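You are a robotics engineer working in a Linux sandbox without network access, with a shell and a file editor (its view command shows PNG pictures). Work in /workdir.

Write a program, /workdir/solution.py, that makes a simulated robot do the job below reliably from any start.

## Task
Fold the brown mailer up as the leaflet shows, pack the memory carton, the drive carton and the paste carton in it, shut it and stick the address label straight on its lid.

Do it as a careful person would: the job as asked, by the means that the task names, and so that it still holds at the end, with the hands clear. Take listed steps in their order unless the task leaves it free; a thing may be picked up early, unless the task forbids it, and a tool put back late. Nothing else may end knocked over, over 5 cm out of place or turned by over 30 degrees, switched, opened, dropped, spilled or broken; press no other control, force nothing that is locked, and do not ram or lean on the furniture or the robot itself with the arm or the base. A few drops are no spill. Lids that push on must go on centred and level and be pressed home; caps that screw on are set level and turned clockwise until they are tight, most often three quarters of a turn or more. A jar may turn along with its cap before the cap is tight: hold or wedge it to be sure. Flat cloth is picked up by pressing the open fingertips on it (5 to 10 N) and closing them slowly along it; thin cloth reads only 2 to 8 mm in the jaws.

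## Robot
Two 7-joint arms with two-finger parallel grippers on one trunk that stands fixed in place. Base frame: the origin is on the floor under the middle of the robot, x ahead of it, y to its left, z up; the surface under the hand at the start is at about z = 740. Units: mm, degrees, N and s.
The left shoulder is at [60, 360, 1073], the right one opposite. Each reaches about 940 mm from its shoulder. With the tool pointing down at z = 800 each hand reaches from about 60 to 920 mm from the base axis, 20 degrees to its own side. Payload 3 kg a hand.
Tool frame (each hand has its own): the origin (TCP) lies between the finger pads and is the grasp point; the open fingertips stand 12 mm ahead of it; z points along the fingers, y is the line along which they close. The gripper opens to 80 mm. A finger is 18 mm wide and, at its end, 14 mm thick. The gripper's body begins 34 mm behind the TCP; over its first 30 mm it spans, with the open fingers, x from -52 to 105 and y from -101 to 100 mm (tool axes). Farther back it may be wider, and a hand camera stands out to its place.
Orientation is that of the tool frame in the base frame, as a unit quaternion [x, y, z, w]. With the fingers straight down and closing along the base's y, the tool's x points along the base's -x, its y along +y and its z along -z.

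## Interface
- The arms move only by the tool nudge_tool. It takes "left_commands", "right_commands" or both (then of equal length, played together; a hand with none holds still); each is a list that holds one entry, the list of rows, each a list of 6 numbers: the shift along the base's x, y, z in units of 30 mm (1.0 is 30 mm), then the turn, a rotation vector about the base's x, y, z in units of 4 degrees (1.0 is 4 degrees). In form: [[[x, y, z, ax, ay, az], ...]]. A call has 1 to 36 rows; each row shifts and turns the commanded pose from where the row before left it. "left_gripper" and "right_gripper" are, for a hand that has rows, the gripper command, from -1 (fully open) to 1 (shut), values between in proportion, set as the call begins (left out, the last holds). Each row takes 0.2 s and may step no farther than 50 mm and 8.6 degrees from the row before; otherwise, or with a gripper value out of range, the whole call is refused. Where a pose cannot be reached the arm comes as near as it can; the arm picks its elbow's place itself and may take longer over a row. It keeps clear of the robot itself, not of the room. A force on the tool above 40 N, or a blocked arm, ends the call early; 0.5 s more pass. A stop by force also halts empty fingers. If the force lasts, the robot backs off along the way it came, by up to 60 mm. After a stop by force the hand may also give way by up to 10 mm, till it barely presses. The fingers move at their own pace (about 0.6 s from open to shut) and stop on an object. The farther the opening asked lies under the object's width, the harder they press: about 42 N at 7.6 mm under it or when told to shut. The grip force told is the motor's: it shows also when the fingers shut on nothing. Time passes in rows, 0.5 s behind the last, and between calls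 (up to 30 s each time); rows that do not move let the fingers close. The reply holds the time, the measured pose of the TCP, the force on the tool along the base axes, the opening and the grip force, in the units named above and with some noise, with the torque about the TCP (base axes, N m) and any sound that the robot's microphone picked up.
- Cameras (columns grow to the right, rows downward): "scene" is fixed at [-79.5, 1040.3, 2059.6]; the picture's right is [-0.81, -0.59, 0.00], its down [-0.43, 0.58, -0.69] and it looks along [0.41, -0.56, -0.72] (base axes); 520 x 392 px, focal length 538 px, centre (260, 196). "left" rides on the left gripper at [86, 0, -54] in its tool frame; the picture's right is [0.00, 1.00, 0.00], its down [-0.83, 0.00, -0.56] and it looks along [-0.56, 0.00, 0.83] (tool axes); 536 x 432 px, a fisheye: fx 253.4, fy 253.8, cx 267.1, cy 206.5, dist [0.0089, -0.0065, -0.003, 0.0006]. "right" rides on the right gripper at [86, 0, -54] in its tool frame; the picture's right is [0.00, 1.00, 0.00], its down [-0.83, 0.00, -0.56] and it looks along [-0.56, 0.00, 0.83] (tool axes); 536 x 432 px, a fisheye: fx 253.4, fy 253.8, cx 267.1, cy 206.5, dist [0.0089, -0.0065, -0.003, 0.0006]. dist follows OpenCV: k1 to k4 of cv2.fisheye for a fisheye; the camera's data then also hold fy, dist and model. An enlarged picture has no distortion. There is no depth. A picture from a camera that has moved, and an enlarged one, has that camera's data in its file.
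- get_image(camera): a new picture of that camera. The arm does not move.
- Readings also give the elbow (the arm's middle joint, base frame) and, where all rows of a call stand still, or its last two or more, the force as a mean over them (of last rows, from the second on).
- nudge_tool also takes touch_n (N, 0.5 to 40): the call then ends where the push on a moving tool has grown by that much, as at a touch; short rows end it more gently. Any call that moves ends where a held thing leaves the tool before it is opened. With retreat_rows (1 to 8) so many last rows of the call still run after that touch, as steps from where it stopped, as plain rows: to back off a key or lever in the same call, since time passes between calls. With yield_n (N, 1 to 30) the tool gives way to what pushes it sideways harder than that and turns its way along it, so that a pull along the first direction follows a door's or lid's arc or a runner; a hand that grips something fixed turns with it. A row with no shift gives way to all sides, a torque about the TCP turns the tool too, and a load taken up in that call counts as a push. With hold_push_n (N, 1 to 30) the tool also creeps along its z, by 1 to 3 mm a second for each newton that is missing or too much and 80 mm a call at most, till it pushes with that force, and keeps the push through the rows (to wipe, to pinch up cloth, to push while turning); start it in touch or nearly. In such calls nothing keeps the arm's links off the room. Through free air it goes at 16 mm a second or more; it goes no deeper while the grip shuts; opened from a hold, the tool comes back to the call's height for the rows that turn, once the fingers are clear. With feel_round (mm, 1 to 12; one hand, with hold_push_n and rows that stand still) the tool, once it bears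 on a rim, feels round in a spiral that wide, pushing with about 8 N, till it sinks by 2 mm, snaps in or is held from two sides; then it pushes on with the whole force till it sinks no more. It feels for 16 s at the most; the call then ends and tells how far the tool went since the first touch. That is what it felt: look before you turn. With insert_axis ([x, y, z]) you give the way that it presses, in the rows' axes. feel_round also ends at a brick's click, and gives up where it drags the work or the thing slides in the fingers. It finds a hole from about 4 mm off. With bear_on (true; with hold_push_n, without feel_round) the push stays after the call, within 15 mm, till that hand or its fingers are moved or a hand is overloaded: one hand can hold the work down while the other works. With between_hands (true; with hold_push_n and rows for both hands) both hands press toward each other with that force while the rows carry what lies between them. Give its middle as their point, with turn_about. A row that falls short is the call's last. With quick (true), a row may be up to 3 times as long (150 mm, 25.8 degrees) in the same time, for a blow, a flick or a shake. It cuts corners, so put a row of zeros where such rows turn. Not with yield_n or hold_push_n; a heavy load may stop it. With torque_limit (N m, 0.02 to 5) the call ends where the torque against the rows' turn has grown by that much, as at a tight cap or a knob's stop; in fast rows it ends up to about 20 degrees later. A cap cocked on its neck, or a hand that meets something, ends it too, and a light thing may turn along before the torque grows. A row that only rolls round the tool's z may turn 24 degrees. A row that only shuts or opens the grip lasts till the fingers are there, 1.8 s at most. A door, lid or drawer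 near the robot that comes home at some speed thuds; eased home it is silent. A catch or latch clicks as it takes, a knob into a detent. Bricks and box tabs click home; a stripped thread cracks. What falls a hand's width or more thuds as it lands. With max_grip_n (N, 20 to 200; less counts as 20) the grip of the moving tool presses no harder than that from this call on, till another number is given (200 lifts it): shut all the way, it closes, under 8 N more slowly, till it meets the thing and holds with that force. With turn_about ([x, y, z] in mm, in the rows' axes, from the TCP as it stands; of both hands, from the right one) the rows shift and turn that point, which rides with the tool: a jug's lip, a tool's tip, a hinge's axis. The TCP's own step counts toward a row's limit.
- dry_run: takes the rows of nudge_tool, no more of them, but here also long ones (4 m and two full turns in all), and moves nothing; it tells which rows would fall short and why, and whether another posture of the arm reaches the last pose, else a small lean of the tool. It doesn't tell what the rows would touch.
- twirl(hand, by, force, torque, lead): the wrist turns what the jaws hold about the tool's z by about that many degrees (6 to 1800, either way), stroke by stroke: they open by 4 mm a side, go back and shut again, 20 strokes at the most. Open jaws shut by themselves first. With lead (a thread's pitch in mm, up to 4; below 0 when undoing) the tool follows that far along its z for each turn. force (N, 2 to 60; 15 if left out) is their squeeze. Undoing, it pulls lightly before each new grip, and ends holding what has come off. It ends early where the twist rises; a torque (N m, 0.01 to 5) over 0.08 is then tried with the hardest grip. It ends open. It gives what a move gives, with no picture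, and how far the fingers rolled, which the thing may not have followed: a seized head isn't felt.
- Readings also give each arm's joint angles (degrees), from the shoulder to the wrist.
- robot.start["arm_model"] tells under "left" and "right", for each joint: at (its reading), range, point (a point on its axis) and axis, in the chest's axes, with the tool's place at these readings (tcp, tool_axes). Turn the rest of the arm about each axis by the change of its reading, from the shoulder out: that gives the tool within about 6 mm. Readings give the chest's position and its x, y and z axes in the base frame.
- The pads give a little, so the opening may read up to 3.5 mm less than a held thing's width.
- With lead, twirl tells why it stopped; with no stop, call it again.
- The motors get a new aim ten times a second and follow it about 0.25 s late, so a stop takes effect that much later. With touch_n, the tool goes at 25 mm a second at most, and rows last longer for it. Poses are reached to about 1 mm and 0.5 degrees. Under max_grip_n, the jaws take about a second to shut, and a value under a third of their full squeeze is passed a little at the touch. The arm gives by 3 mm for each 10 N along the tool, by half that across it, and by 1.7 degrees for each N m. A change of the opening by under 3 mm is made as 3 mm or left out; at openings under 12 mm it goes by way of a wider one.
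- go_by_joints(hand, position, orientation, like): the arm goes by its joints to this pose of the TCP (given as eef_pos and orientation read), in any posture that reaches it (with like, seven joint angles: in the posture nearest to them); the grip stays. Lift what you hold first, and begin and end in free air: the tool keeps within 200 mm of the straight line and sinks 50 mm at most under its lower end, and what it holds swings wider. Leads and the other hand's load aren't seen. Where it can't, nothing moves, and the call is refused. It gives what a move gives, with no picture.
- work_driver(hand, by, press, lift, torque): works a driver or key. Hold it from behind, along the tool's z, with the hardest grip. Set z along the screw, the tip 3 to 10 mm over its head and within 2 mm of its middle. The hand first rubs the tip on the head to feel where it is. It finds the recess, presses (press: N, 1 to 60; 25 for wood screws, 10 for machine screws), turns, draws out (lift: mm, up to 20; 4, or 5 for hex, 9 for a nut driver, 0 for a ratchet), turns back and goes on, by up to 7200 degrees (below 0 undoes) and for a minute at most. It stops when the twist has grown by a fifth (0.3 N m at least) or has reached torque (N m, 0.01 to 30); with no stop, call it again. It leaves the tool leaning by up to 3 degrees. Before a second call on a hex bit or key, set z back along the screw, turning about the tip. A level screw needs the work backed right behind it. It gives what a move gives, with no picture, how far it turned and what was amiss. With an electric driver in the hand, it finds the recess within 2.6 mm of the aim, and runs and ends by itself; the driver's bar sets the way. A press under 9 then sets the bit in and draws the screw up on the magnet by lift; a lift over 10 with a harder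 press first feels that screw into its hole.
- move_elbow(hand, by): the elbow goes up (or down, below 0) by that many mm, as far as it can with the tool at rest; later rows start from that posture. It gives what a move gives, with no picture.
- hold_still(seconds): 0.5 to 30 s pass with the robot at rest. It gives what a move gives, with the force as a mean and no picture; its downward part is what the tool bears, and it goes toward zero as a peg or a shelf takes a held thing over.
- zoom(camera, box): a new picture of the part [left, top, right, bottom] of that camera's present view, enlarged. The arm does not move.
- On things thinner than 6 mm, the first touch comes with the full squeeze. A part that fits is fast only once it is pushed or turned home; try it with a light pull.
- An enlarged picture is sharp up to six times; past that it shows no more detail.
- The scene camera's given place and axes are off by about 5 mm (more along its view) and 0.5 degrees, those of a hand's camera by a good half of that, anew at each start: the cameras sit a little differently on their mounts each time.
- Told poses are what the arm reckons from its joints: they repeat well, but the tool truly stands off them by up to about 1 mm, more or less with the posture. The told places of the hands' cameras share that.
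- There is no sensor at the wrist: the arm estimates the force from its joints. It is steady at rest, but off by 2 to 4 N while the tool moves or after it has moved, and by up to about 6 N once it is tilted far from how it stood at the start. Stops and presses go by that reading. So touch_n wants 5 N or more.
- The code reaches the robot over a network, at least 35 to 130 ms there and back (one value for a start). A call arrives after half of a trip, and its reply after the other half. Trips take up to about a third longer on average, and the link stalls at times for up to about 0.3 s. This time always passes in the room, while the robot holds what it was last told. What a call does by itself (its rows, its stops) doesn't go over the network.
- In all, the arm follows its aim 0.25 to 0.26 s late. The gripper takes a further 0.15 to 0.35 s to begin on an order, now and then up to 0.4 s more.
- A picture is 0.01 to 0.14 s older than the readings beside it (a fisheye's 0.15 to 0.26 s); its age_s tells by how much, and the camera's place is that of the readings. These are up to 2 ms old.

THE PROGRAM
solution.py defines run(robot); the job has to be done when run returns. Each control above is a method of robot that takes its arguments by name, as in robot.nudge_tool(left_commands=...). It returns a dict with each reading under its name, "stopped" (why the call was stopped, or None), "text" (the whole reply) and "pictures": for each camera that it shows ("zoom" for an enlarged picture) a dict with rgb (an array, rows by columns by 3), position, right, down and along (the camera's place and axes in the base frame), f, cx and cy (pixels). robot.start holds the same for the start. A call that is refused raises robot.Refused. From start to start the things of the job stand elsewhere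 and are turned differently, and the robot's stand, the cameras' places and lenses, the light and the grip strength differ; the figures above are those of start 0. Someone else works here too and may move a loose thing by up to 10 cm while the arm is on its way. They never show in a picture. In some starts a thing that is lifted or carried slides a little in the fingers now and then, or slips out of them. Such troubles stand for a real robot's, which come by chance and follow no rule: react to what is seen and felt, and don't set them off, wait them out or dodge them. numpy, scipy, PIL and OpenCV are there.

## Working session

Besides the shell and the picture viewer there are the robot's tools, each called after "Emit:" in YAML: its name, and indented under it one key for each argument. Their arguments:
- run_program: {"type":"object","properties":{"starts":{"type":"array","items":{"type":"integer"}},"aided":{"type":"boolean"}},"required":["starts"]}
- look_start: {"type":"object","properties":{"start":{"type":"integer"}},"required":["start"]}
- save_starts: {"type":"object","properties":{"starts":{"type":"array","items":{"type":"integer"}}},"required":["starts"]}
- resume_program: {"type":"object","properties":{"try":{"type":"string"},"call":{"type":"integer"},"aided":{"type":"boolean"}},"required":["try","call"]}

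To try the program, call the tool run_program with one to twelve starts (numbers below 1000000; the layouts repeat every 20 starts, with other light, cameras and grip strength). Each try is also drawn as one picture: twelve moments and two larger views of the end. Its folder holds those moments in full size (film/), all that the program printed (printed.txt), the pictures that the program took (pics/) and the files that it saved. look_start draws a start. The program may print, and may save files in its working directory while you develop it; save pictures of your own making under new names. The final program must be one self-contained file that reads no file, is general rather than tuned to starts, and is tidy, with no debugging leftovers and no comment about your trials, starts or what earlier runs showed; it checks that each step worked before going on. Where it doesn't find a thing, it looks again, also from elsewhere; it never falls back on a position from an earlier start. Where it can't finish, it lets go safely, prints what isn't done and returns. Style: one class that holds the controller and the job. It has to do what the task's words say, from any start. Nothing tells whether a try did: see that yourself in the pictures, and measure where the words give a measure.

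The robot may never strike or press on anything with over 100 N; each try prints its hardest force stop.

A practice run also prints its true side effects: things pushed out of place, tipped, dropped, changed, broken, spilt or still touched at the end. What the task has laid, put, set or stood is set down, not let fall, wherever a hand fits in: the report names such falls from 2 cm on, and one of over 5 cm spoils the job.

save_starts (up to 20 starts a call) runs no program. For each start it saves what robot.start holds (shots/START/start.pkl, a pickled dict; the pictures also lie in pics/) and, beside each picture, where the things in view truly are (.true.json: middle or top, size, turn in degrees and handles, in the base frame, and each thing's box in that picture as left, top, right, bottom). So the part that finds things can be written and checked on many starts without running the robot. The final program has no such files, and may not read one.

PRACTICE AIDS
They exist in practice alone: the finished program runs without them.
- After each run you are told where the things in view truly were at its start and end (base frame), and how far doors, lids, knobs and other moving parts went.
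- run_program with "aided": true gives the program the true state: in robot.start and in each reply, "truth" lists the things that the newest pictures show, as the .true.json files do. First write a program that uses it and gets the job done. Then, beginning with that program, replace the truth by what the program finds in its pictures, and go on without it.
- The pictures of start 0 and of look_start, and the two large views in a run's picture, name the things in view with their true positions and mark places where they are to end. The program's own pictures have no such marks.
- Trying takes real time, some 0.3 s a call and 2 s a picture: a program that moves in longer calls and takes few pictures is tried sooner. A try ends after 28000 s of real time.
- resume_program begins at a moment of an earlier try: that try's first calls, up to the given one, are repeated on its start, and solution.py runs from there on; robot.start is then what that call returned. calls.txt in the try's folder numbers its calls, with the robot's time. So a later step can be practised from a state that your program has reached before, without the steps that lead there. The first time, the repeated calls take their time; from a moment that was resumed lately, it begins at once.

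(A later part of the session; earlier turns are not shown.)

View /workdir/start0/pics/000_scene.png

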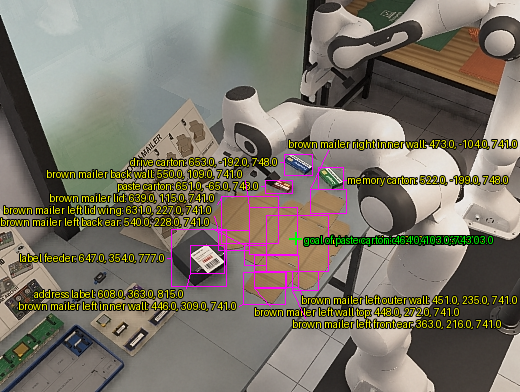

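View /workdir/dev/blank_ortho.png

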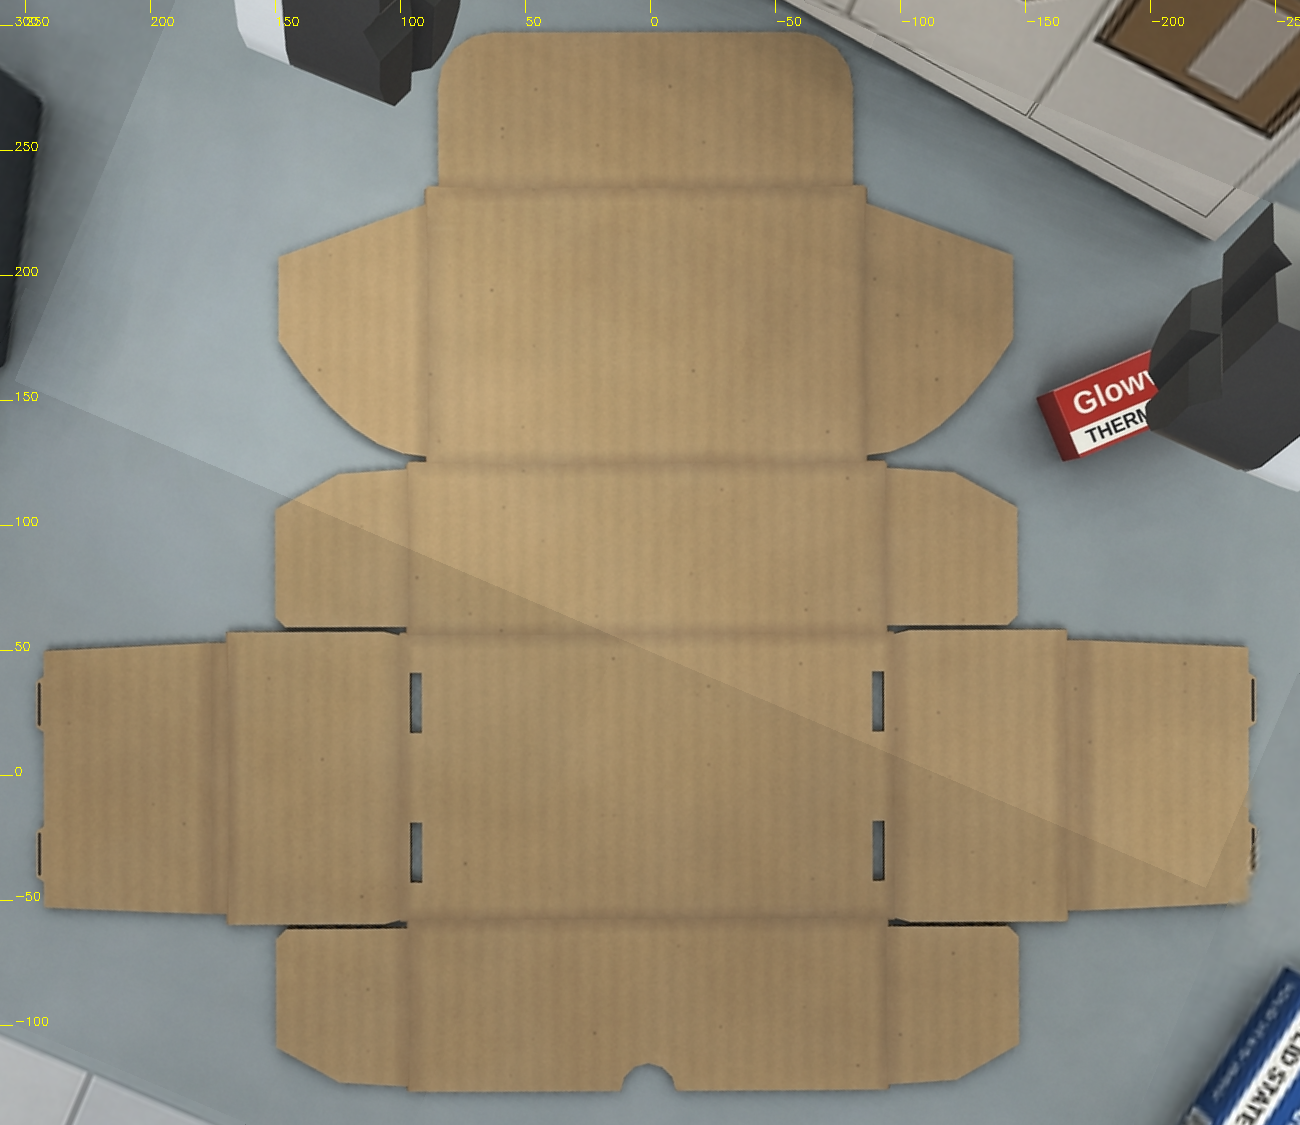

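```bash
cd /workdir && cut -c1-260 runs/020_*/printed.txt | head -40; echo; cut -c1-260 runs/056_*/printed.txt | tail -32; echo; cut -c1-260 runs/057_*/printed.txt; echo; cut -c1-260 runs/058_*/printed.txt
```

```text
[1] fork t112 l(-0.9,189.3,57.0) F(-1,1,-1) w21 FW=90 LFE=75 LIW=7 LOW=3 LWT=49 | M [511, 47, 742] -77 t0  
[2] grasp t113 l(-0.9,189.0,57.0) F(-0,0,-1) w3 FW=90 LFE=75 LIW=10 LOW=3 LWT=55 | M [511, 48, 742] -77 t0  
[3] carry(35, 86) t115 l(-0.5,159.1,98.2) F(1,2,0) w3 FW=89 LFE=84 LIW=4 LOW=33 LWT=48 | M [511, 48, 743] -77 t1  
[4] carry(70, 103) t117 l(-0.4,108.6,123.0) F(-1,3,-0) w3 FW=90 LFE=88 LIW=2 LOW=70 LWT=31 | M [511, 48, 742] -77 t1  
[5] carry(91, 110) t119 l(-0.0,77.8,124.6) F(-1,3,0) w3 FW=90 LFE=90 LOW=90 LWT=20 | M [511, 48, 742] -77 t1  
[8] back t125 l(-0.8,148.1,112.7) F(-1,0,-1) w3 FW=90 LFE=87 LIW=2 LOW=52 LWT=27 | M [511, 48, 742] -77 t0  
[9] open t127 l(-0.7,148.2,112.5) F(-1,0,-0) w58 FW=90 LFE=86 LIW=4 LOW=48 LWT=34 | M [511, 48, 742] -77 t0  
[10] rest t128 l(-0.2,155.6,160.6) F(0,1,-0) w58 FW=90 LFE=86 LIW=4 LOW=47 LWT=34 | M [511, 48, 742] -77 t0  
[12] s1 t132 l(-0.8,137.1,66.4) F(-1,-0,4) w58 FW=90 LFE=88 LIW=11 LOW=62 LWT=76 | M [511, 48, 742] -77 t0  
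[13] s2 t134 l(-0.0,92.3,73.5) F(-1,2,2) w58 FW=90 LFE=90 LIW=11 LOW=90 LWT=71 | M [511, 47, 742] -77 t0  
[14] s3 t135 l(-0.2,80.7,73.4) F(-0,2,1) w58 FW=90 LFE=90 LIW=12 LOW=90 LWT=78 | M [511, 48, 742] -77 t0  
[16] s4 t136 l(-0.3,84.9,64.1) F(1,2,1) w40 FW=90 LFE=90 LIW=18 LOW=90 LWT=99 | M [511, 48, 741] -77 t0  
[17] s5 t137 l(-0.0,81.2,51.4) F(0,1,6) w40 FW=90 LFE=90 LIW=34 LOW=90 LWT=100 | M [510, 48, 741] -77 t0  
[18] s6 t138 l(-0.3,88.4,47.3) F(-2,1,1) w24 FW=90 LFE=90 LIW=57 LOW=90 LWT=99 | M [510, 48, 742] -77 t0  
[20] pinch t141 l(0.7,94.8,49.1) F(1,3,6) w9 FW=90 LFE=90 LIW=108 LOW=90 LWT=72 | M [511, 47, 742] -77 t0  
[22] open t144 l(1.0,94.8,49.2) F(-1,2,-2) w50 FW=90 LFE=90 LIW=101 LOW=90 LWT=79 | M [511, 48, 742] -77 t0  
[23] openH t146 r(-56.8,-64.4,58.8) F(-1,0,-1) w50 FW=90 LFE=90 LIW=100 LOW=90 LWT=79 | M [511, 48, 742] -77 t0  
[24] up t147 l(-0.5,94.6,135.7) F(1,2,1) w50 FW=90 LFE=90 LIW=100 LOW=90 LWT=79 | M [511, 48, 742] -77 t0  

[1] down t208 r(136.9,-130.8,109.3) F(1,-7,3) w3 j51,-3 BW=42 LBE=74 LFE=78 L=4 RBE=75 RLW=25 | M [479, 72, 742] -89 t0  
[2] rest t210 r(137.5,-130.5,109.4) F(3,-3,2) w76 j51,-2 BW=41 LBE=74 LFE=78 RBE=75 RLW=25 | M [479, 72, 742] -89 t0  
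[3] at corner t213 r(179.9,-83.8,115.7) F(1,-1,-1) w76 j20,64 BW=41 LBE=74 LFE=78 RBE=75 RLW=25 | M [479, 72, 742] -89 t0  
[4] corner t214 r(179.5,-83.3,116.0) F(1,0,1) w3 j20,64 BW=41 LBE=74 LFE=78 L=3 RBE=75 | M [479, 72, 742] -89 t0  
[5] up t217 r(45.6,-83.3,169.4) F(2,1,9) w3 j21,0 BW=86 LBE=74 LFE=78 L=12 RBE=75 | M [479, 72, 742] -89 t0  
[6] seated t219 r(45.4,-83.3,169.5) F(1,-1,6) w3 j21,0 BW=86 LBE=74 LFE=78 L=12 RBE=75 | M [479, 72, 742] -89 t0  
  !! 7 left err 3.1 0.9 
[8] unpinned t220 l(-1.5,200.8,55.1) F(-1,1,-0) w80 j20,14 BW=86 LBE=74 LFE=78 L=12 RBE=75 RFE=75 | M [479, 72, 741] -89 t0  
dz0.3 e-0.0,0.2 F6 r-1.6
[15] lift t232 l(0.7,230.5,61.0) F(-2,5,2) w0 j26,17 BW=87 LBE=74 LFE=78 LIW=30 LWT=15 L=11 RBE=75 RFE=75 RLW=2 | M [481, 69, 742] -89 t0  
[19] lift2 t238 l(0.3,222.2,64.6) F(-2,2,0) w0 j25,18 BW=88 LBE=74 LFE=78 LIW=38 LOW=3 LWT=14 L=10 RBE=75 RFE=75 RLW=3 | M [481, 70, 741] -89 t0  
[20] arc t240 l(-0.3,165.6,70.3) F(-0,1,-1) w0 j22,19 BW=88 LBE=74 LFE=78 LIW=99 LWT=12 L=10 RBE=75 RFE=75 RLW=3 | M [481, 71, 741] -89 t0  
[22] free t243 l(-0.4,237.5,83.5) F(-1,-0,-1) w0 j18,19 BW=88 LBE=74 LFE=78 LIW=52 L=10 RBE=75 RFE=75 RLW=3 | M [482, 71, 741] -89 t0  
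[24] insert t246 l(-0.0,189.6,57.6) F(-0,1,-2) w45 j84,21 BW=88 LBE=74 LFE=78 LIW=52 L=10 RBE=75 RFE=75 RLW=3 | M [482, 71, 741] -89 t0  
[26] grasp t248 l(-0.2,191.7,57.8) F(-1,4,-0) w3 j84,21 BW=89 LBE=74 LFE=78 LIW=63 LOW=3 LWT=3 L=10 RBE=75 RFE=75 RLW=3 | M [482, 71, 742] -89 t0  
[27] carry t252 l(-1.8,78.6,126.7) F(-5,3,7) w3 j-11,35 BW=85 FW=82 LBE=88 LFE=88 LIW=33 LOW=81 L=12 RBE=74 RLW=17 | M [480, 60, 742] -89 t1  
[31] rest t261 l(0.2,156.3,160.2) F(-1,1,-0) w58 j10,18 BW=88 LBE=82 LFE=78 LIW=41 LOW=39 L=10 RBE=74 RFE=75 RLW=17 | M [481, 67, 742] -89 t0  
[33] s1 t265 l(-6.6,138.8,66.8) F(-1,3,1) w58 j102,56 BW=87 FW=82 LBE=81 LFE=78 LIW=101 LOW=37 LWT=8 L=11 RBE=74 RLW=17 | M [481, 67, 742] -89 t0  
[34] s3 t267 l(-6.2,80.5,73.2) F(-1,1,1) w58 j89,26 BW=88 FW=80 LBE=88 LFE=87 LIW=98 LOW=80 LWT=8 L=10 RBE=74 RLW=17 | M [481, 66, 741] -89 t0  
[35] s5 t269 l(-5.9,78.2,65.3) F(-1,-0,1) w41 j72,20 BW=88 FW=81 LBE=89 LFE=89 LIW=114 LOW=88 LWT=9 L=10 RBE=74 RLW=17 | M [482, 67, 742] -89 t0 stopped in row 4 (left hand): the force on the tool passed its limit a 
  !! 36 left err 3.4 0.3 
[36] s6 t270 l(-5.6,86.2,48.9) F(-1,-4,2) w24 j66,20 BW=88 FW=81 LBE=90 LFE=90 LIW=129 LOW=90 LWT=30 L=10 RBE=74 RLW=17 | M [482, 68, 741] -90 t0  
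[37] pinch t271 l(-6.4,93.9,44.8) F(-0,-7,1) w9 j67,19 BW=88 FW=82 LBE=90 LFE=90 LIW=122 LOW=90 LWT=57 L=10 RBE=74 RLW=17 | M [481, 71, 742] -90 t1  
  !! 39 left err 3.5 0.2 
[39] up t275 l(-6.3,97.4,113.9) F(-1,-0,-1) w50 j48,23 BW=88 FW=82 LBE=85 LFE=79 LIW=70 LOW=49 LWT=29 L=10 RBE=74 RLW=17 | M [482, 70, 743] -90 t1  
[41] look t275 l(-6.3,97.4,113.9) F(-1,-0,-1) w50 j48,23 BW=88 FW=82 LBE=85 LFE=79 LIW=70 LOW=49 LWT=29 L=10 RBE=74 RLW=17 | M [482, 70, 743] -90 t1  

[3] s3 t267 l(-5.8,81.1,74.1) F(-1,1,1) w58 j89,26 r(44.2,-80.7,168.6) F(1,-1,3) w3 j20,0 BW=88 FW=80 LBE=89 LFE=87 LIW=96 LOW=82 LWT=8 L=10 RLW=17 | M [481, 66, 742] -89 t0  
    [75, 23, -43, 142, 89, 26, -46] [-42, 54, 74, 137, 20, 0, -104]
[6] s4 t269 l(-6.5,72.5,61.8) F(0,0,-0) w58 j62,21 r(44.2,-80.6,168.6) F(1,-1,3) w3 j20,0 BW=88 FW=80 LBE=89 LFE=88 LIW=113 LOW=86 LWT=9 L=10 RBE=74 RFE=75 RLW=17 | M [481, 67, 742] -89 t0  
    [88, 33, -50, 141, 62, 21, -13] [-42, 54, 74, 137, 20, 0, -104]
[7] s5 t270 l(-6.5,80.9,57.5) F(-1,-2,1) w38 j63,20 r(44.0,-80.1,168.6) F(1,3,1) w3 j20,0 BW=88 FW=80 LBE=89 LFE=89 LIW=127 LOW=89 LWT=9 L=9 RBE=74 RFE=75 RLW=17 | M [482, 67, 742] -89 t0  
    [87, 32, -48, 142, 63, 20, -15] [-42, 54, 74, 137, 20, 0, -104]
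[9] s6 t271 l(-6.2,81.2,48.4) F(-2,-2,-1) w41 j65,20 BW=88 FW=80 LBE=90 LFE=90 LIW=132 LOW=90 LWT=10 L=9 RBE=74 RFE=75 RLW=17 | M [482, 67, 741] -89 t0  
[10] palm10 t274 l(-7.1,81.4,44.2) F(-2,-2,10) w41 j66,19 BW=88 FW=80 LBE=90 LFE=90 LIW=132 LOW=90 LWT=13 L=9 RBE=74 RFE=75 RLW=17 | M [482, 67, 741] -89 t0  
[11] palm18 t276 l(-7.1,81.4,44.0) F(-1,-1,18) w41 j66,20 BW=89 FW=80 LBE=90 LFE=90 LIW=132 LOW=90 LWT=13 L=9 RBE=74 RFE=75 RLW=17 | M [482, 67, 741] -89 t0  
[14] g24 t278 l(-6.1,85.5,43.6) F(-2,-8,18) w26 j65,19 BW=88 FW=80 LFE=90 LIW=128 LOW=90 LWT=28 L=9 RBE=74 RFE=75 RLW=17 | M [482, 68, 741] -90 t0  
[15] g9 t279 l(-5.6,92.1,42.7) F(-3,-7,13) w13 j66,19 BW=88 FW=80 LFE=90 LIW=125 LOW=90 LWT=48 L=10 RBE=74 RFE=75 RLW=17 | M [482, 68, 741] -90 t0  
[16] palm20 t282 l(-5.7,92.9,42.1) F(-3,-5,20) w11 j66,19 BW=88 FW=80 LFE=90 LIW=122 LOW=90 LWT=54 L=10 RBE=74 RFE=75 RLW=17 | M [482, 68, 741] -90 t0  
[17] pinch t283 l(-5.7,94.1,41.8) F(-4,-2,18) w9 j66,19 BW=88 FW=81 LFE=90 LIW=122 LOW=90 LWT=58 L=9 RBE=74 RFE=75 RLW=17 | M [482, 68, 741] -90 t0  
  !! 18 left err 7.9 0.9 
  !! 19 left err 7.2 0.9 
[19] up t287 l(-5.7,96.0,106.0) F(-0,-1,-1) w40 j49,22 BW=88 FW=81 LFE=79 LIW=78 LOW=51 LWT=30 L=10 RBE=74 RFE=75 RLW=17 | M [482, 68, 742] -90 t0  
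[20]  t287 l(-5.7,96.0,106.0) F(-0,-1,-1) w40 j49,22 BW=88 FW=81 LFE=79 LIW=78 LOW=51 LWT=30 L=10 RBE=74 RFE=75 RLW=17 | M [482, 68, 742] -90 t0  

  STOP 3 stopped in row 5 (left hand): the force 
  STOP 4 stopped in row 9 (left hand): the force 
[5] g24 t270 l(-2.2,91.7,78.5) F(-2,-0,2) w43 j77,22 BW=88 FW=85 LBE=88 LFE=88 LIW=104 LOW=80 LWT=7 L=10 RLW=17 | M [484, 58, 743] -89 t1 stopped in row 6 (left hand): the force on the tool passed its limit a 
[6] g7.5 t272 l(-1.1,91.1,78.6) F(-2,2,2) w31 j71,20 BW=88 FW=86 LBE=88 LFE=88 LIW=112 LOW=81 LWT=5 L=9 RLW=17 | M [484, 60, 742] -89 t0 stopped in row 6 (left hand): the force on the tool passed its limit a 
    finger 2.3 30.8
[7] palm15 t274 l(-0.3,90.3,77.2) F(-1,-0,16) w27 j72,20 BW=88 FW=87 LBE=89 LFE=91 LIW=118 LOW=80 LWT=2 L=9 RLW=17 | M [484, 59, 742] -89 t1  
    finger 9.2 26.8
[8] palm28 t277 l(-0.2,89.0,75.7) F(-3,-2,26) w26 j73,20 BW=89 FW=87 LBE=89 LFE=92 LIW=120 LOW=82 LWT=2 L=9 RLW=17 | M [484, 59, 742] -89 t1  
    finger 8.1 26.4
[9] ease t278 l(-0.7,89.7,76.3) F(-0,-2,3) w26 j71,20 BW=88 FW=87 LBE=89 LFE=91 LIW=120 LOW=82 LWT=2 L=9 RLW=17 | M [484, 60, 742] -89 t0  
  !! 10 right err 6.5 0.8 
[11] let go t281 r(41.4,-141.2,212.0) F(1,-1,1) w50 j19,9 BW=88 FW=87 LBE=89 LFE=88 LIW=120 LOW=82 LWT=2 RLW=17 | M [484, 61, 741] -89 t0  
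[14] pushFW t286 r(-73.9,-62.8,62.5) F(-1,0,2) w0 j-3,6 BW=87 FW=88 LBE=89 LFE=89 LIW=120 LOW=82 LWT=2 RBE=74 RFE=75 | M [484, 62, 741] -89 t0  
[15] pushFW t287 r(-71.9,-62.8,62.8) F(-2,1,2) w0 j-3,7 BW=87 FW=89 LBE=89 LFE=89 LIW=120 LOW=82 LWT=3 RBE=74 RFE=75 | M [484, 62, 741] -89 t0  
[16] palm15 t289 l(-0.6,90.4,75.6) F(-3,1,14) w25 j72,20 BW=87 FW=89 LBE=89 LFE=89 LIW=120 LOW=83 LWT=3 RBE=74 RFE=75 | M [484, 62, 741] -89 t0  
    finger 4.4 24.6
[17] palm28 t292 l(-0.6,89.0,72.9) F(-5,-4,27) w24 j74,20 BW=87 FW=89 LBE=89 LFE=89 LIW=122 LOW=84 LWT=5 RBE=74 RFE=75 | M [484, 62, 741] -89 t0  
    finger 5.0 24.0
[18] pinch t293 l(-0.4,87.9,72.1) F(-3,-6,25) w21 j74,20 BW=87 FW=89 LBE=89 LFE=89 LIW=133 LOW=87 LWT=-2 RBE=74 RFE=75 | M [484, 62, 742] -89 t0  
[20] up t295 l(-1.2,90.0,141.0) F(-1,-0,-1) w40 j42,19 BW=45 FW=87 LBE=75 LFE=83 LIW=72 LOW=47 RBE=74 RFE=75 | M [496, 26, 742] -82 t0  
[21]  t295 l(-1.2,90.0,141.0) F(-1,-0,-1) w40 j42,19 BW=45 FW=87 LFE=83 LIW=72 LOW=47 RBE=74 RFE=75 | M [496, 26, 742] -82 t0  
```

View /workdir/runs/058_start11/b1.png

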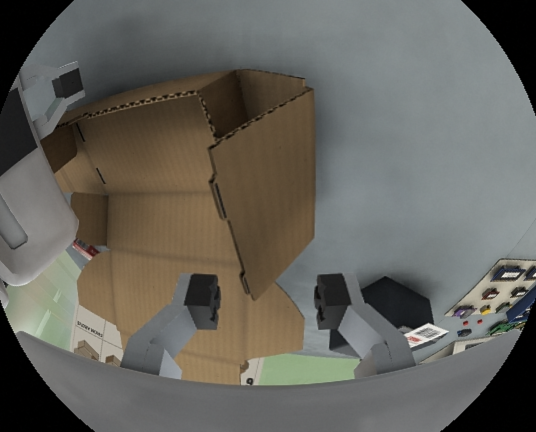

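```bash
cd /workdir && for r in runs/0{1,2,3,4,5}*; do n=$(grep -c "WT=" $r/printed.txt); if [ "$n" -gt 0 ]; then echo "== $r $n"; fi; done; for r in 016 017 018 019; do echo == $r; grep -h "WT=\|IW=" runs/${r}_*/printed.txt | cut -c1-170 | head -12; done; cat dev/e11.py | head -40
```

```text
== runs/010_start5 15
== runs/011_start11 7
== runs/012_start14 18
== runs/014_start14 13
== runs/015_start14 11
== runs/016_start14 5
== runs/017_start14 14
== runs/018_start14 15
== runs/019_start14 17
== runs/020_start14 18
== runs/021_start14 12
== runs/022_start11 1
== runs/028_start14 11
== runs/030_start14 1
== runs/052_start11 1
== runs/056_start11 11
== runs/057_start11 12
== runs/058_start11 11
== 016
[11] lift80 t104 l(0.7,196.8,78.9) F(-1,4,2) w0 FW=90 LBE=1 LFE=75 LIW=19 LLW=1 LWT=59 RFE=-1 | M [511, 47, 742] -77 t0  
[12] free t105 l(-0.5,251.8,78.7) F(-0,-0,2) w0 FW=90 LBE=1 LFE=75 LIW=5 LLW=1 LWT=26 RFE=-1 | M [511, 48, 742] -77 t0  
[14] roll(45, 50) t110 l(0.5,199.3,119.5) F(0,1,2) w80 FW=90 LBE=1 LFE=75 LIW=5 LLW=1 LWT=25 RFE=-1 | M [511, 48, 742] -77 t0  
[15] roll(90, 70) t112 l(0.4,99.2,105.0) F(-2,1,2) w80 FW=90 LBE=1 LFE=75 LIW=5 LLW=1 LWT=25 RFE=-1 | M [511, 48, 742] -77 t0  
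[16] roll(90, 90) t113 l(0.6,94.7,86.3) F(1,1,-0) w80 FW=90 LBE=1 LFE=75 LIW=5 LLW=1 LWT=25 RFE=-1 | M [511, 48, 742] -77 t0  
== 017
[2] roll(210, 45) t108 l(0.2,264.0,57.3) F(-0,3,0) w80 FW=90 LBE=1 LFE=75 LIW=12 LLW=1 LWT=42 RFE=-1 | M [511, 47, 742] -77 t0  
[3] roll(160, 80) t110 l(0.8,213.8,91.3) F(0,3,-0) w80 FW=89 LBE=1 LFE=76 LIW=17 LLW=1 LOW=15 LWT=65 RFE=-1 | M [511, 48, 742] -77 t0  
[4] roll(95, 108) t112 l(-0.3,149.4,119.6) F(-2,1,1) w80 FW=90 LBE=1 LFE=75 LIW=5 LLW=1 LOW=1 LWT=34 RFE=-1 | M [511, 48, 742] -77 t0  
[5] roll(50, 98) t114 l(0.7,104.2,110.1) F(0,0,-1) w80 FW=90 LBE=1 LFE=75 LIW=5 LLW=1 LOW=1 LWT=34 RFE=-1 | M [511, 48, 742] -77 t0  
[6] roll(40.6, 72) t115 l(0.3,94.9,84.1) F(-0,1,2) w80 FW=90 LBE=1 LFE=75 LIW=5 LLW=1 LOW=1 LWT=34 RFE=-1 | M [511, 48, 742] -77 t0  
[9] down1 t116 l(0.2,95.0,70.1) F(0,0,1) w80 FW=90 LBE=1 LFE=75 LIW=5 LLW=1 LOW=1 LWT=34 RFE=-1 | M [511, 48, 742] -77 t0  
[10] down2 t117 l(0.7,94.8,45.3) F(0,1,1) w80 FW=90 LBE=1 LFE=75 LIW=5 LLW=1 LOW=1 LWT=34 RFE=-1 | M [511, 48, 742] -77 t0  
[12] pinch50 t119 l(0.6,94.8,45.1) F(0,1,1) w50 FW=90 LBE=1 LFE=75 LIW=5 LOW=1 LWT=34 RFE=-1 | M [511, 48, 742] -77 t0  
[13] pinch30 t121 l(0.6,94.8,45.1) F(0,1,1) w30 FW=90 LBE=1 LFE=75 LIW=5 LOW=1 LWT=34 RFE=-1 | M [511, 48, 742] -77 t0  
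[14] pinch18 t122 l(0.5,94.8,45.1) F(0,1,1) w18 FW=90 LBE=1 LFE=82 LIW=5 LOW=1 LWT=34 RFE=-1 | M [511, 48, 742] -77 t0  
[15] pinch0 t124 l(0.6,94.8,45.2) F(0,1,1) w2 FW=90 LBE=1 LFE=90 LIW=5 LOW=1 LWT=34 RFE=-1 | M [511, 48, 742] -77 t0  
[17] open t126 l(0.6,94.7,44.8) F(0,0,1) w50 FW=90 LBE=1 LFE=75 LIW=5 LOW=1 LWT=34 RFE=-1 | M [511, 48, 742] -77 t0  
== 018
[2] roll(210, 32, 25) t108 l(1.1,229.3,38.5) F(-1,5,3) w0 FW=90 LFE=75 LIW=9 LWT=34 | M [511, 46, 742] -77 t0  
[3] roll(165, 62, 25) t110 l(0.4,183.5,67.0) F(-2,2,3) w0 FW=90 LFE=75 LIW=18 LOW=5 LWT=70 | M [511, 47, 742] -77 t0  
[4] roll(130, 88, 10) t111 l(0.7,146.4,97.6) F(-0,2,0) w0 FW=90 LFE=75 LIW=5 LWT=39 | M [511, 48, 742] -77 t0  
[5] roll(110, 92, 0) t112 l(0.2,124.1,103.9) F(-1,0,2) w0 FW=90 LFE=75 LIW=5 LWT=39 | M [511, 48, 742] -77 t0  
[6] opened t114 l(0.1,124.2,104.0) F(-1,1,2) w80 FW=90 LFE=75 LIW=5 LWT=39 | M [511, 48, 742] -77 t0  
[7] over t116 l(0.7,94.8,84.1) F(0,1,3) w80 FW=90 LFE=75 LIW=5 LWT=39 | M [511, 48, 742] -77 t0  
[10] down1 t117 l(0.5,94.7,70.2) F(1,-0,1) w80 FW=90 LFE=75 LIW=5 LWT=39 | M [511, 48, 742] -77 t0  
[11] down2 t118 l(1.0,95.3,45.1) F(-1,0,-1) w80 FW=90 LFE=75 LIW=5 LWT=39 | M [511, 48, 742] -77 t0  
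[13] pinch50 t120 l(0.8,95.4,45.2) F(-1,0,-1) w50 FW=90 LFE=75 LIW=5 LWT=39 | M [511, 48, 742] -77 t0  
[14] pinch30 t122 l(0.8,95.3,45.3) F(-1,0,-1) w30 FW=90 LFE=75 LIW=5 LWT=39 | M [511, 48, 742] -77 t0  
[15] pinch18 t123 l(0.8,95.3,45.2) F(-1,0,-1) w18 FW=90 LFE=82 LIW=5 LWT=39 | M [511, 48, 742] -77 t0  
[16] pinch0 t125 l(1.0,95.3,45.3) F(-1,0,-1) w2 FW=90 LFE=90 LIW=5 LWT=39 | M [511, 48, 742] -77 t0  
== 019
[1] lift110 t106 l(-0.7,158.5,79.2) F(-0,3,1) w0 FW=90 LFE=75 LIW=19 LOW=2 LWT=91 | M [511, 47, 742] -77 t0  
[2] free t108 l(-1.0,235.0,103.9) F(-1,0,2) w0 FW=90 LFE=75 LIW=6 LWT=44 | M [511, 48, 742] -77 t0  
[4] insert t110 l(-0.0,189.3,43.3) F(-1,1,0) w45 FW=90 LFE=75 LIW=6 LWT=44 | M [511, 48, 742] -77 t0  
[5] fork t112 l(-0.7,180.8,55.7) F(-0,2,-1) w13 FW=90 LFE=75 LIW=9 LOW=4 LWT=58 | M [511, 47, 742] -77 t0  
[6] carry(30, 86) t113 l(-0.5,160.9,91.8) F(1,2,-0) w13 FW=90 LFE=75 LIW=11 LOW=10 LWT=73 | M [511, 48, 742] -77 t0  
[7] carry(88, 110) t116 l(0.4,80.0,122.5) F(-1,1,1) w13 FW=90 LFE=75 LIW=6 LWT=44 | M [511, 48, 742] -77 t0  
[8] rest t122 l(0.2,179.6,172.4) F(1,1,-2) w58 FW=90 LFE=75 LIW=6 LWT=44 | M [511, 48, 742] -77 t0  
[10] s1 t125 l(-0.2,138.4,66.9) F(1,3,0) w58 FW=90 LFE=75 LIW=15 LOW=7 LWT=103 | M [511, 47, 742] -77 t0  
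[11] s2 t127 l(-0.4,93.2,73.5) F(-2,1,1) w58 FW=90 LFE=80 LIW=14 LOW=6 LWT=126 | M [511, 48, 742] -77 t0  
[12] s3 t128 l(-0.2,81.2,73.5) F(-0,1,1) w58 FW=90 LFE=82 LIW=14 LOW=3 LWT=127 | M [511, 48, 742] -77 t0  
[15] s4 t130 l(-0.0,86.9,63.6) F(1,0,2) w40 FW=90 LFE=82 LIW=14 LWT=129 | M [511, 48, 742] -77 t0  
[16] s5 t131 l(0.3,83.9,51.2) F(-1,0,0) w40 FW=90 LFE=85 LIW=14 LWT=138 | M [511, 48, 742] -77 t0  
def run(robot):
    d=Dev(robot); d.mailer(); sd=1; W,H=HAND[sd],HAND[-sd]
    RW=d.tool((-1,0,0)); J=lambda *a:jaw(d,sd,*a)
    tcp=lambda E:(d.P(0,sd*(E[0]+14),E[1]+12),RW)
    arc=lambda a,r:tcp(V(167.5,TH)+r2(a,r,-TH))
    d.p(W,[arc(a,69.5) for a in range(85,111,5)],step=8,tag='lift110')
    d.p(W,[arc(110,90),arc(60,105)],step=25,tag='free')
    d.p(W,[J(45,228,72,22)],grip={W:45})
    d.p(W,[J(45,205,24,22)],step=15,tag='insert')
    d.p(W,[J(13,*iw_pt(0,75,37),25)]*3,grip={W:13},step=10,tag='fork')
    for A in (((15,80),(30,86)),((50,95),(70,103),(88,110))):
        d.p(W,[J(13,*iw_pt(a,b,37),102-b) for a,b in A],step=12,tag=f'carry{A[-1]}')
    d.upd(robot.hold_still(seconds=3))
    d.p(W,[J(58,*iw_pt(70,95,37),5),J(58,*iw_pt(45,70,37),25),J(58,200,150,25)],grip={W:58},step=20,tag='rest')
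    d.p(W,[J(58,235,90,40),J(58,215,45,45)],step=25)
    d.p(W,[J(58,150,38,45)],step=12,tag='s1')
    d.p(W,[J(58,124,44,42),J(58,112,49,30)],step=10,tag='s2')
    d.p(W,[J(58,104,52,20)],step=10,tag='s3')
    d.scene_zoom(d.P(-20,70,50),110,'a0')
    d.p(W,[J(40,104,48,10)],grip={W:40},step=8,tag='s4')
    d.p(W,[J(40,103,38,3)],step=8,tag='s5')
    d.p(W,[J(24,103,35,0)],grip={W:24},step=8,tag='s6')
    d.pic(W,'a1')
    d.p(W,[J(10,99.6,34,0)]*4,grip={W:0},tag='pinch')
    d.pic(W,'a2')
    d.p(W,[d.cmd[W]]*4,grip={W:50},tag='open')
    d.p(H,[d.cmd[H]]*4,grip={H:50},tag='openH')
    d.shift(W,V(0,0,90),tag='up')
    d.pic(W,'a3'); d.scene_zoom(d.P(-20,70,50),110,'a4')
```

```bash
cd /workdir && cat dev/geo.py; grep -rh -i "click\|sound" runs/020_*/calls.txt runs/020_*/printed.txt | head; head -c 1500 runs/020_*/calls.txt
```

```text
import numpy as np, pickle, cv2
from scipy.spatial.transform import Rotation as Rot
np.set_printoptions(precision=1, suppress=True, linewidth=200)
X,Y,Z=np.eye(3)
def V(*a): return np.array(a,float)
def rot(a,d): return Rot.from_rotvec(np.asarray(a,float)/np.linalg.norm(a)*np.radians(d)).as_matrix()
def mir(p): return [(u,-v) for u,v in p]
def rect(u0,u1,v0,v1): return [(u0,v0),(u1,v0),(u1,v1),(u0,v1)]
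ear=[(60,95.5),(60,146),(63,148.5),(108,148.5),(122,124),(123.5,95.5)]
wing=[(128,87),(130,100),(138,115),(153,132),(174,147),(208,147),(228,87)]
# name: parent, hinge point, axis, polygon
PAN={'B':(None,None,None,rect(-56.5,56.5,-98,98)),
 'FW':('B',(-56.5,0),Y,rect(-125.5,-56.5,-95.5,95.5)),'BW':('B',(56.5,0),-Y,rect(56.5,124.5,-95.5,95.5)),
 'L':('BW',(124.5,0),-Y,rect(124.5,234,-87.5,87.5)),
 'T':('L',(234,0),-Y,[(234,-83),(278,-83),(291,-76),(296.5,-63),(296.5,63),(291,76),(278,83),(234,83)])}
for s,n in ((1,'L'),(-1,'R')):
    m=(lambda p:p) if s>0 else mir
    PAN[n+'BE']=('BW',(0,s*95.2),s*X,m(ear)); PAN[n+'FE']=('FW',(0,s*95.2),s*X,m([(-u,v) for u,v in ear]))
    PAN[n+'LW']=('L',(0,s*87),s*X,m(wing))
    PAN[n+'OW']=('B',(0,s*98),s*X,m(rect(-58.5,58.5,98,166.3))); PAN[n+'WT']=(n+'OW',(0,s*166.3),s*X,m(rect(-58.5,58.5,166.3,173.1)))
    PAN[n+'IW']=(n+'WT',(0,s*173.1),s*X,m([(-54,173.1),(54,173.1),(51,240.5),(-51,240.5)]))
def sample(poly,step=7):
    p=np.array(poly,float); out=[]
    for a,b in zip(p,np.roll(p,-1,0)):
        n=max(1,int(np.linalg.norm(b-a)/3.5)); out+=[a+(b-a)*k/n for k in range(n)]
    lo,hi=p.min(0),p.max(0)
    for u in np.arange(lo[0]+3,hi[0],step):
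        for v in np.arange(lo[1]+3,hi[1],step):
            if cv2.pointPolygonTest(p.astype(np.float32),(float(u),float(v)),False)>0: out.append((u,v))
    return np.column_stack([np.array(out),np.full(len(out),1.35)])
PTS={n:sample(v[3]) for n,v in PAN.items()}
def fk(A):
    T={}
    for n,(par,h,ax,_) in PAN.items():
        if par is None: T[n]=(np.eye(3),np.zeros(3)); continue
        R=rot(ax,A.get(n,0)); c=V(*h,1.35); Rp,tp=T[par]; T[n]=(Rp@R,Rp@(c-R@c)+tp)
    return T
def cloud(A): T=fk(A); return {n:PTS[n]@T[n][0].T+T[n][1] for n in PAN}
def box(p,c,h,r=0):
    q=np.abs(p-c)-(np.array(h)-r); return np.linalg.norm(np.maximum(q,0),axis=1)+np.minimum(q.max(1),0)-r
def caps(p,a,b,r):
    a,b=V(*a),V(*b); t=np.clip((p-a)@(b-a)/((b-a)@(b-a)),0,1); return np.linalg.norm(p-a-t[:,None]*(b-a),axis=1)-r
def parts(p,g):
    out={}
    for s,n in ((1,'f+'),(-1,'f-')):
        th=14+12*np.clip((12-p[:,2])/46,0,1); q=np.column_stack([np.abs(p[:,0])-9,np.abs(s*p[:,1]-g/2-th/2)-th/2,np.abs(p[:,2]+11)-23])
        out[n]=np.linalg.norm(np.maximum(q,0),axis=1)+np.minimum(q.max(1),0)
    out['body']=box(p,V(0,0,-67),(31.5,101,33),8); out['block']=box(p,V(-41,0,-65),(11,18,23))
    out['cam']=np.minimum(box(p,V(90,0,-54),(16,14,18),3),caps(p,(31,0,-98),(88,0,-58),6))
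    r=np.hypot(p[:,0],p[:,1]); out['wrist']=np.minimum(np.maximum(r-47,np.abs(p[:,2]+180)-80),box(p,V(0,0,-118),(32,90,18),10))
    return out
def corners(g):
    c=[(x,s*y,12) for x in(-9,9) for s in(1,-1) for y in(g/2,g/2+14)]
    b=[(x,y,z) for x in(-29,29) for y in(-98,98) for z in(-36,-98)]
    return {'f':np.array(c),'body':np.array(b,float),'cam':np.array([(x,y,z) for x in(75,105) for y in(-14,14) for z in(-36,-72)],float),'block':np.array([(-52,y,z) for y in(-18,18) for z in(-42,-88)],float)}
def clear(pose,g,C,skip=()):
    """sorted list of (clearance, part, panel)"""
    p,R=pose; names=list(C); allp=np.vstack([C[n] for n in names]); idx=np.cumsum([0]+[len(C[n]) for n in names])
    S=parts((allp-p)@R,g); out=[]
    for k,dv in S.items():
        m=np.minimum.reduceat(dv,idx[:-1])
        out+=[(float(x)-1.35,k,n) for x,n in zip(m,names) if (k,n) not in skip]
    for k,c in corners(g).items():
        if (k,'table') not in skip: out.append((float((c@R.T+p)[:,2].min()),k,'table'))
    return sorted(out)
def show(c,n=4): return ' '.join(f'{k}/{p}:{x:.0f}' for x,k,p in c[:n])
def frame(z,x):
    z=np.asarray(z,float)/np.linalg.norm(z); x=np.asarray(x,float)-z*np.dot(x,z); x/=np.linalg.norm(x); return np.column_stack([x,np.cross(z,x),z])
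class Fake:
    M=np.eye(3); O=np.zeros(3)
    def P(s,u,v,z): return V(u,v,z)
    def tool(s,xdir,tilt=0):
        x=V(*xdir); x/=np.linalg.norm(x); return frame(-Z*np.cos(np.radians(tilt))-x*np.sin(np.radians(tilt)),x)
AM=pickle.load(open('/workdir/shots/14/start.pkl','rb'))['arm_model']
def arm_fk(h,q):
    m=AM[h]; R=np.eye(3); t=np.zeros(3); ax=[]; pt=[]
    for a,c,q0,qi in zip(m['axis'],m['point'],m['at'],q):
        a=V(*a); c=V(*c); ax.append(R@a); pt.append(R@c+t+V(0,0,1073)); Q=rot(a,qi-q0); t=R@(c-Q@c)+t; R=R@Q
    return R@V(*m['tcp'])+t+V(0,0,1073),R@np.array(m['tool_axes']).T,np.array(ax),np.array(pt)
def ik(h,pose,q,it=40,centre=0.0):
    lim=np.array(AM[h]['range']); q=np.array(q,float); mid=lim.mean(1); half=(lim[:,1]-lim[:,0])/2
    for _ in range(it):
        p,R,ax,pt=arm_fk(h,q); e=np.r_[(pose[0]-p)/300,Rot.from_matrix(pose[1]@R.T).as_rotvec()]
        J=np.vstack([np.cross(ax,p-pt).T/300,ax.T]); Ji=J.T@np.linalg.inv(J@J.T+1e-3*np.eye(6))
        x=(q-mid)/half; dq=Ji@e*min(1,.3/max(np.linalg.norm(e),1e-9))-centre*(np.eye(7)-Ji@J)@(x**7)
        q=np.clip(q+np.degrees(dq),lim[:,0],lim[:,1])
        if np.linalg.norm(e)<1e-3 and not centre: break
    return q,np.linalg.norm(e)*300
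def ik1(h,pose,q,j1,it=60):
    """IK with the first joint fixed"""
    lim=np.array(AM[h]['range']); q=np.array(q,float); q0=q[0]
    for k in range(it):
        q[0]=q0+(j1-q0)*min(1,(k+1)/20)
        p,R,ax,pt=arm_fk(h,q); e=np.r_[(pose[0]-p)/300,Rot.from_matrix(pose[1]@R.T).as_rotvec()]
        J=np.vstack([np.cross(ax,p-pt).T/300,ax.T])[:,1:]
        q[1:]=np.clip(q[1:]+np.degrees(J.T@np.linalg.solve(J@J.T+1e-3*np.eye(6),e)*min(1,.3/max(np.linalg.norm(e),1e-9))),lim[1:,0],lim[1:,1])
    return q,np.linalg.norm(e)*300
def seg(a,b,n=12): return a+np.linspace(0,1,n)[:,None]*(b-a)
def arm_caps(h,q):
    p,R,ax,pt=arm_fk(h,q); w=pt[4]; a5=ax[4]*np.sign(ax[4]@(w-pt[3])); n=ax[5]*(-1 if h=='left' else 1); z=R[:,2]
    return {'fore':(seg(pt[3],w-230*a5),60),'plate':(seg(w+85*n,w-190*a5+70*n),40),'w5':(seg(w-10*n,w+80*n),52),'l6':(seg(w,p-207*z),46),'col':(seg(p-120*z,p-225*z),46),
            'hand':(seg(p-68*z-70*R[:,1],p-68*z+70*R[:,1]),34),'block':(seg(p-55*z-35*R[:,0],p-78*z-35*R[:,0]),18),'cam':(seg(p-54*z+90*R[:,0],p-95*z+30*R[:,0]),16),'l7':(seg(p-120*z+55*R[:,0],p-135*z+55*R[:,0]),30)}
def arm_gap(ql,qr):
    A,B=arm_caps('left',ql),arm_caps('right',qr)
    return sorted((float(np.linalg.norm(a[:,None]-b[None],axis=2).min()-ra-rb),i,j) for i,(a,ra) in A.items() for j,(b,rb) in B.items())
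from scipy.spatial.transform import Slerp
def track(h,q,poses,n=12):
    q=np.array(q,float)
    for p1,R1 in poses:
        p0,R0,_,_=arm_fk(h,q); S=Slerp([0,1],Rot.from_matrix([R0,R1]))
        for t in np.linspace(0,1,n+1)[1:]: q,e=ik(h,(p0+t*(p1-p0),S(t).as_matrix()),q,it=8)
    return q
1 3.2 s nudge_tool
2 4.4 s nudge_tool
3 6.0 s nudge_tool
4 7.5 s nudge_tool
5 9.1 s nudge_tool
6 10.6 s nudge_tool
7 13.0 s nudge_tool
8 14.7 s nudge_tool
9 16.6 s nudge_tool
10 22.2 s hold_still
11 24.2 s nudge_tool
12 26.1 s nudge_tool
13 36.7 s hold_still
14 38.2 s nudge_tool
15 40.2 s nudge_tool
16 50.7 s hold_still
17 52.3 s nudge_tool
18 54.2 s nudge_tool
19 55.8 s nudge_tool
20 57.7 s nudge_tool
21 59.4 s nudge_tool
22 61.6 s nudge_tool
23 63.1 s nudge_tool
24 65.1 s nudge_tool
25 75.6 s hold_still
26 77.2 s nudge_tool
27 78.3 s nudge_tool
28 81.3 s nudge_tool
29 82.4 s nudge_tool
30 84.2 s nudge_tool
31 85.3 s nudge_tool
32 86.7 s nudge_tool
33 89.5 s nudge_tool
34 95.0 s hold_still
35 96.8 s nudge_tool
36 98.7 s nudge_tool
37 100.3 s nudge_tool
38 104.0 s nudge_tool
39 106.0 s nudge_tool
40 107.5 s nudge_tool
41 109.1 s nudge_tool
42 110.5 s nudge_tool
43 111.8 s nudge_tool
44 113.4 s nudge_tool
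45 115.2 s nudge_tool
46 117.3 s nudge_tool
47 118.6 s nudge_tool
48 123.2 s hold_still
49 123.2 s get_image
50 123.3 s zoom
51 125.2 s nudge_tool
52 127.2 s nudge_tool
53 128.1 s nudge_tool
54 130.3 s nudge_tool
55 132.0 s nudge_tool
56 133.8 s nudge_tool
57 134.9 s nudge_tool
58 134.9 s zoom
59 136.1 s nudge_tool
60 137.0 s nudge_tool
61 138.5 s nudge_tool
62 138.6 s get_image
63 141.2 s nudge_tool
64 141.3 s get_image
65 143.8 s nudge_tool
66 146.0 s nudge_tool
67 147.4 s nudge_tool
68 147.4 s get_image
69 147.7 s zoom
```

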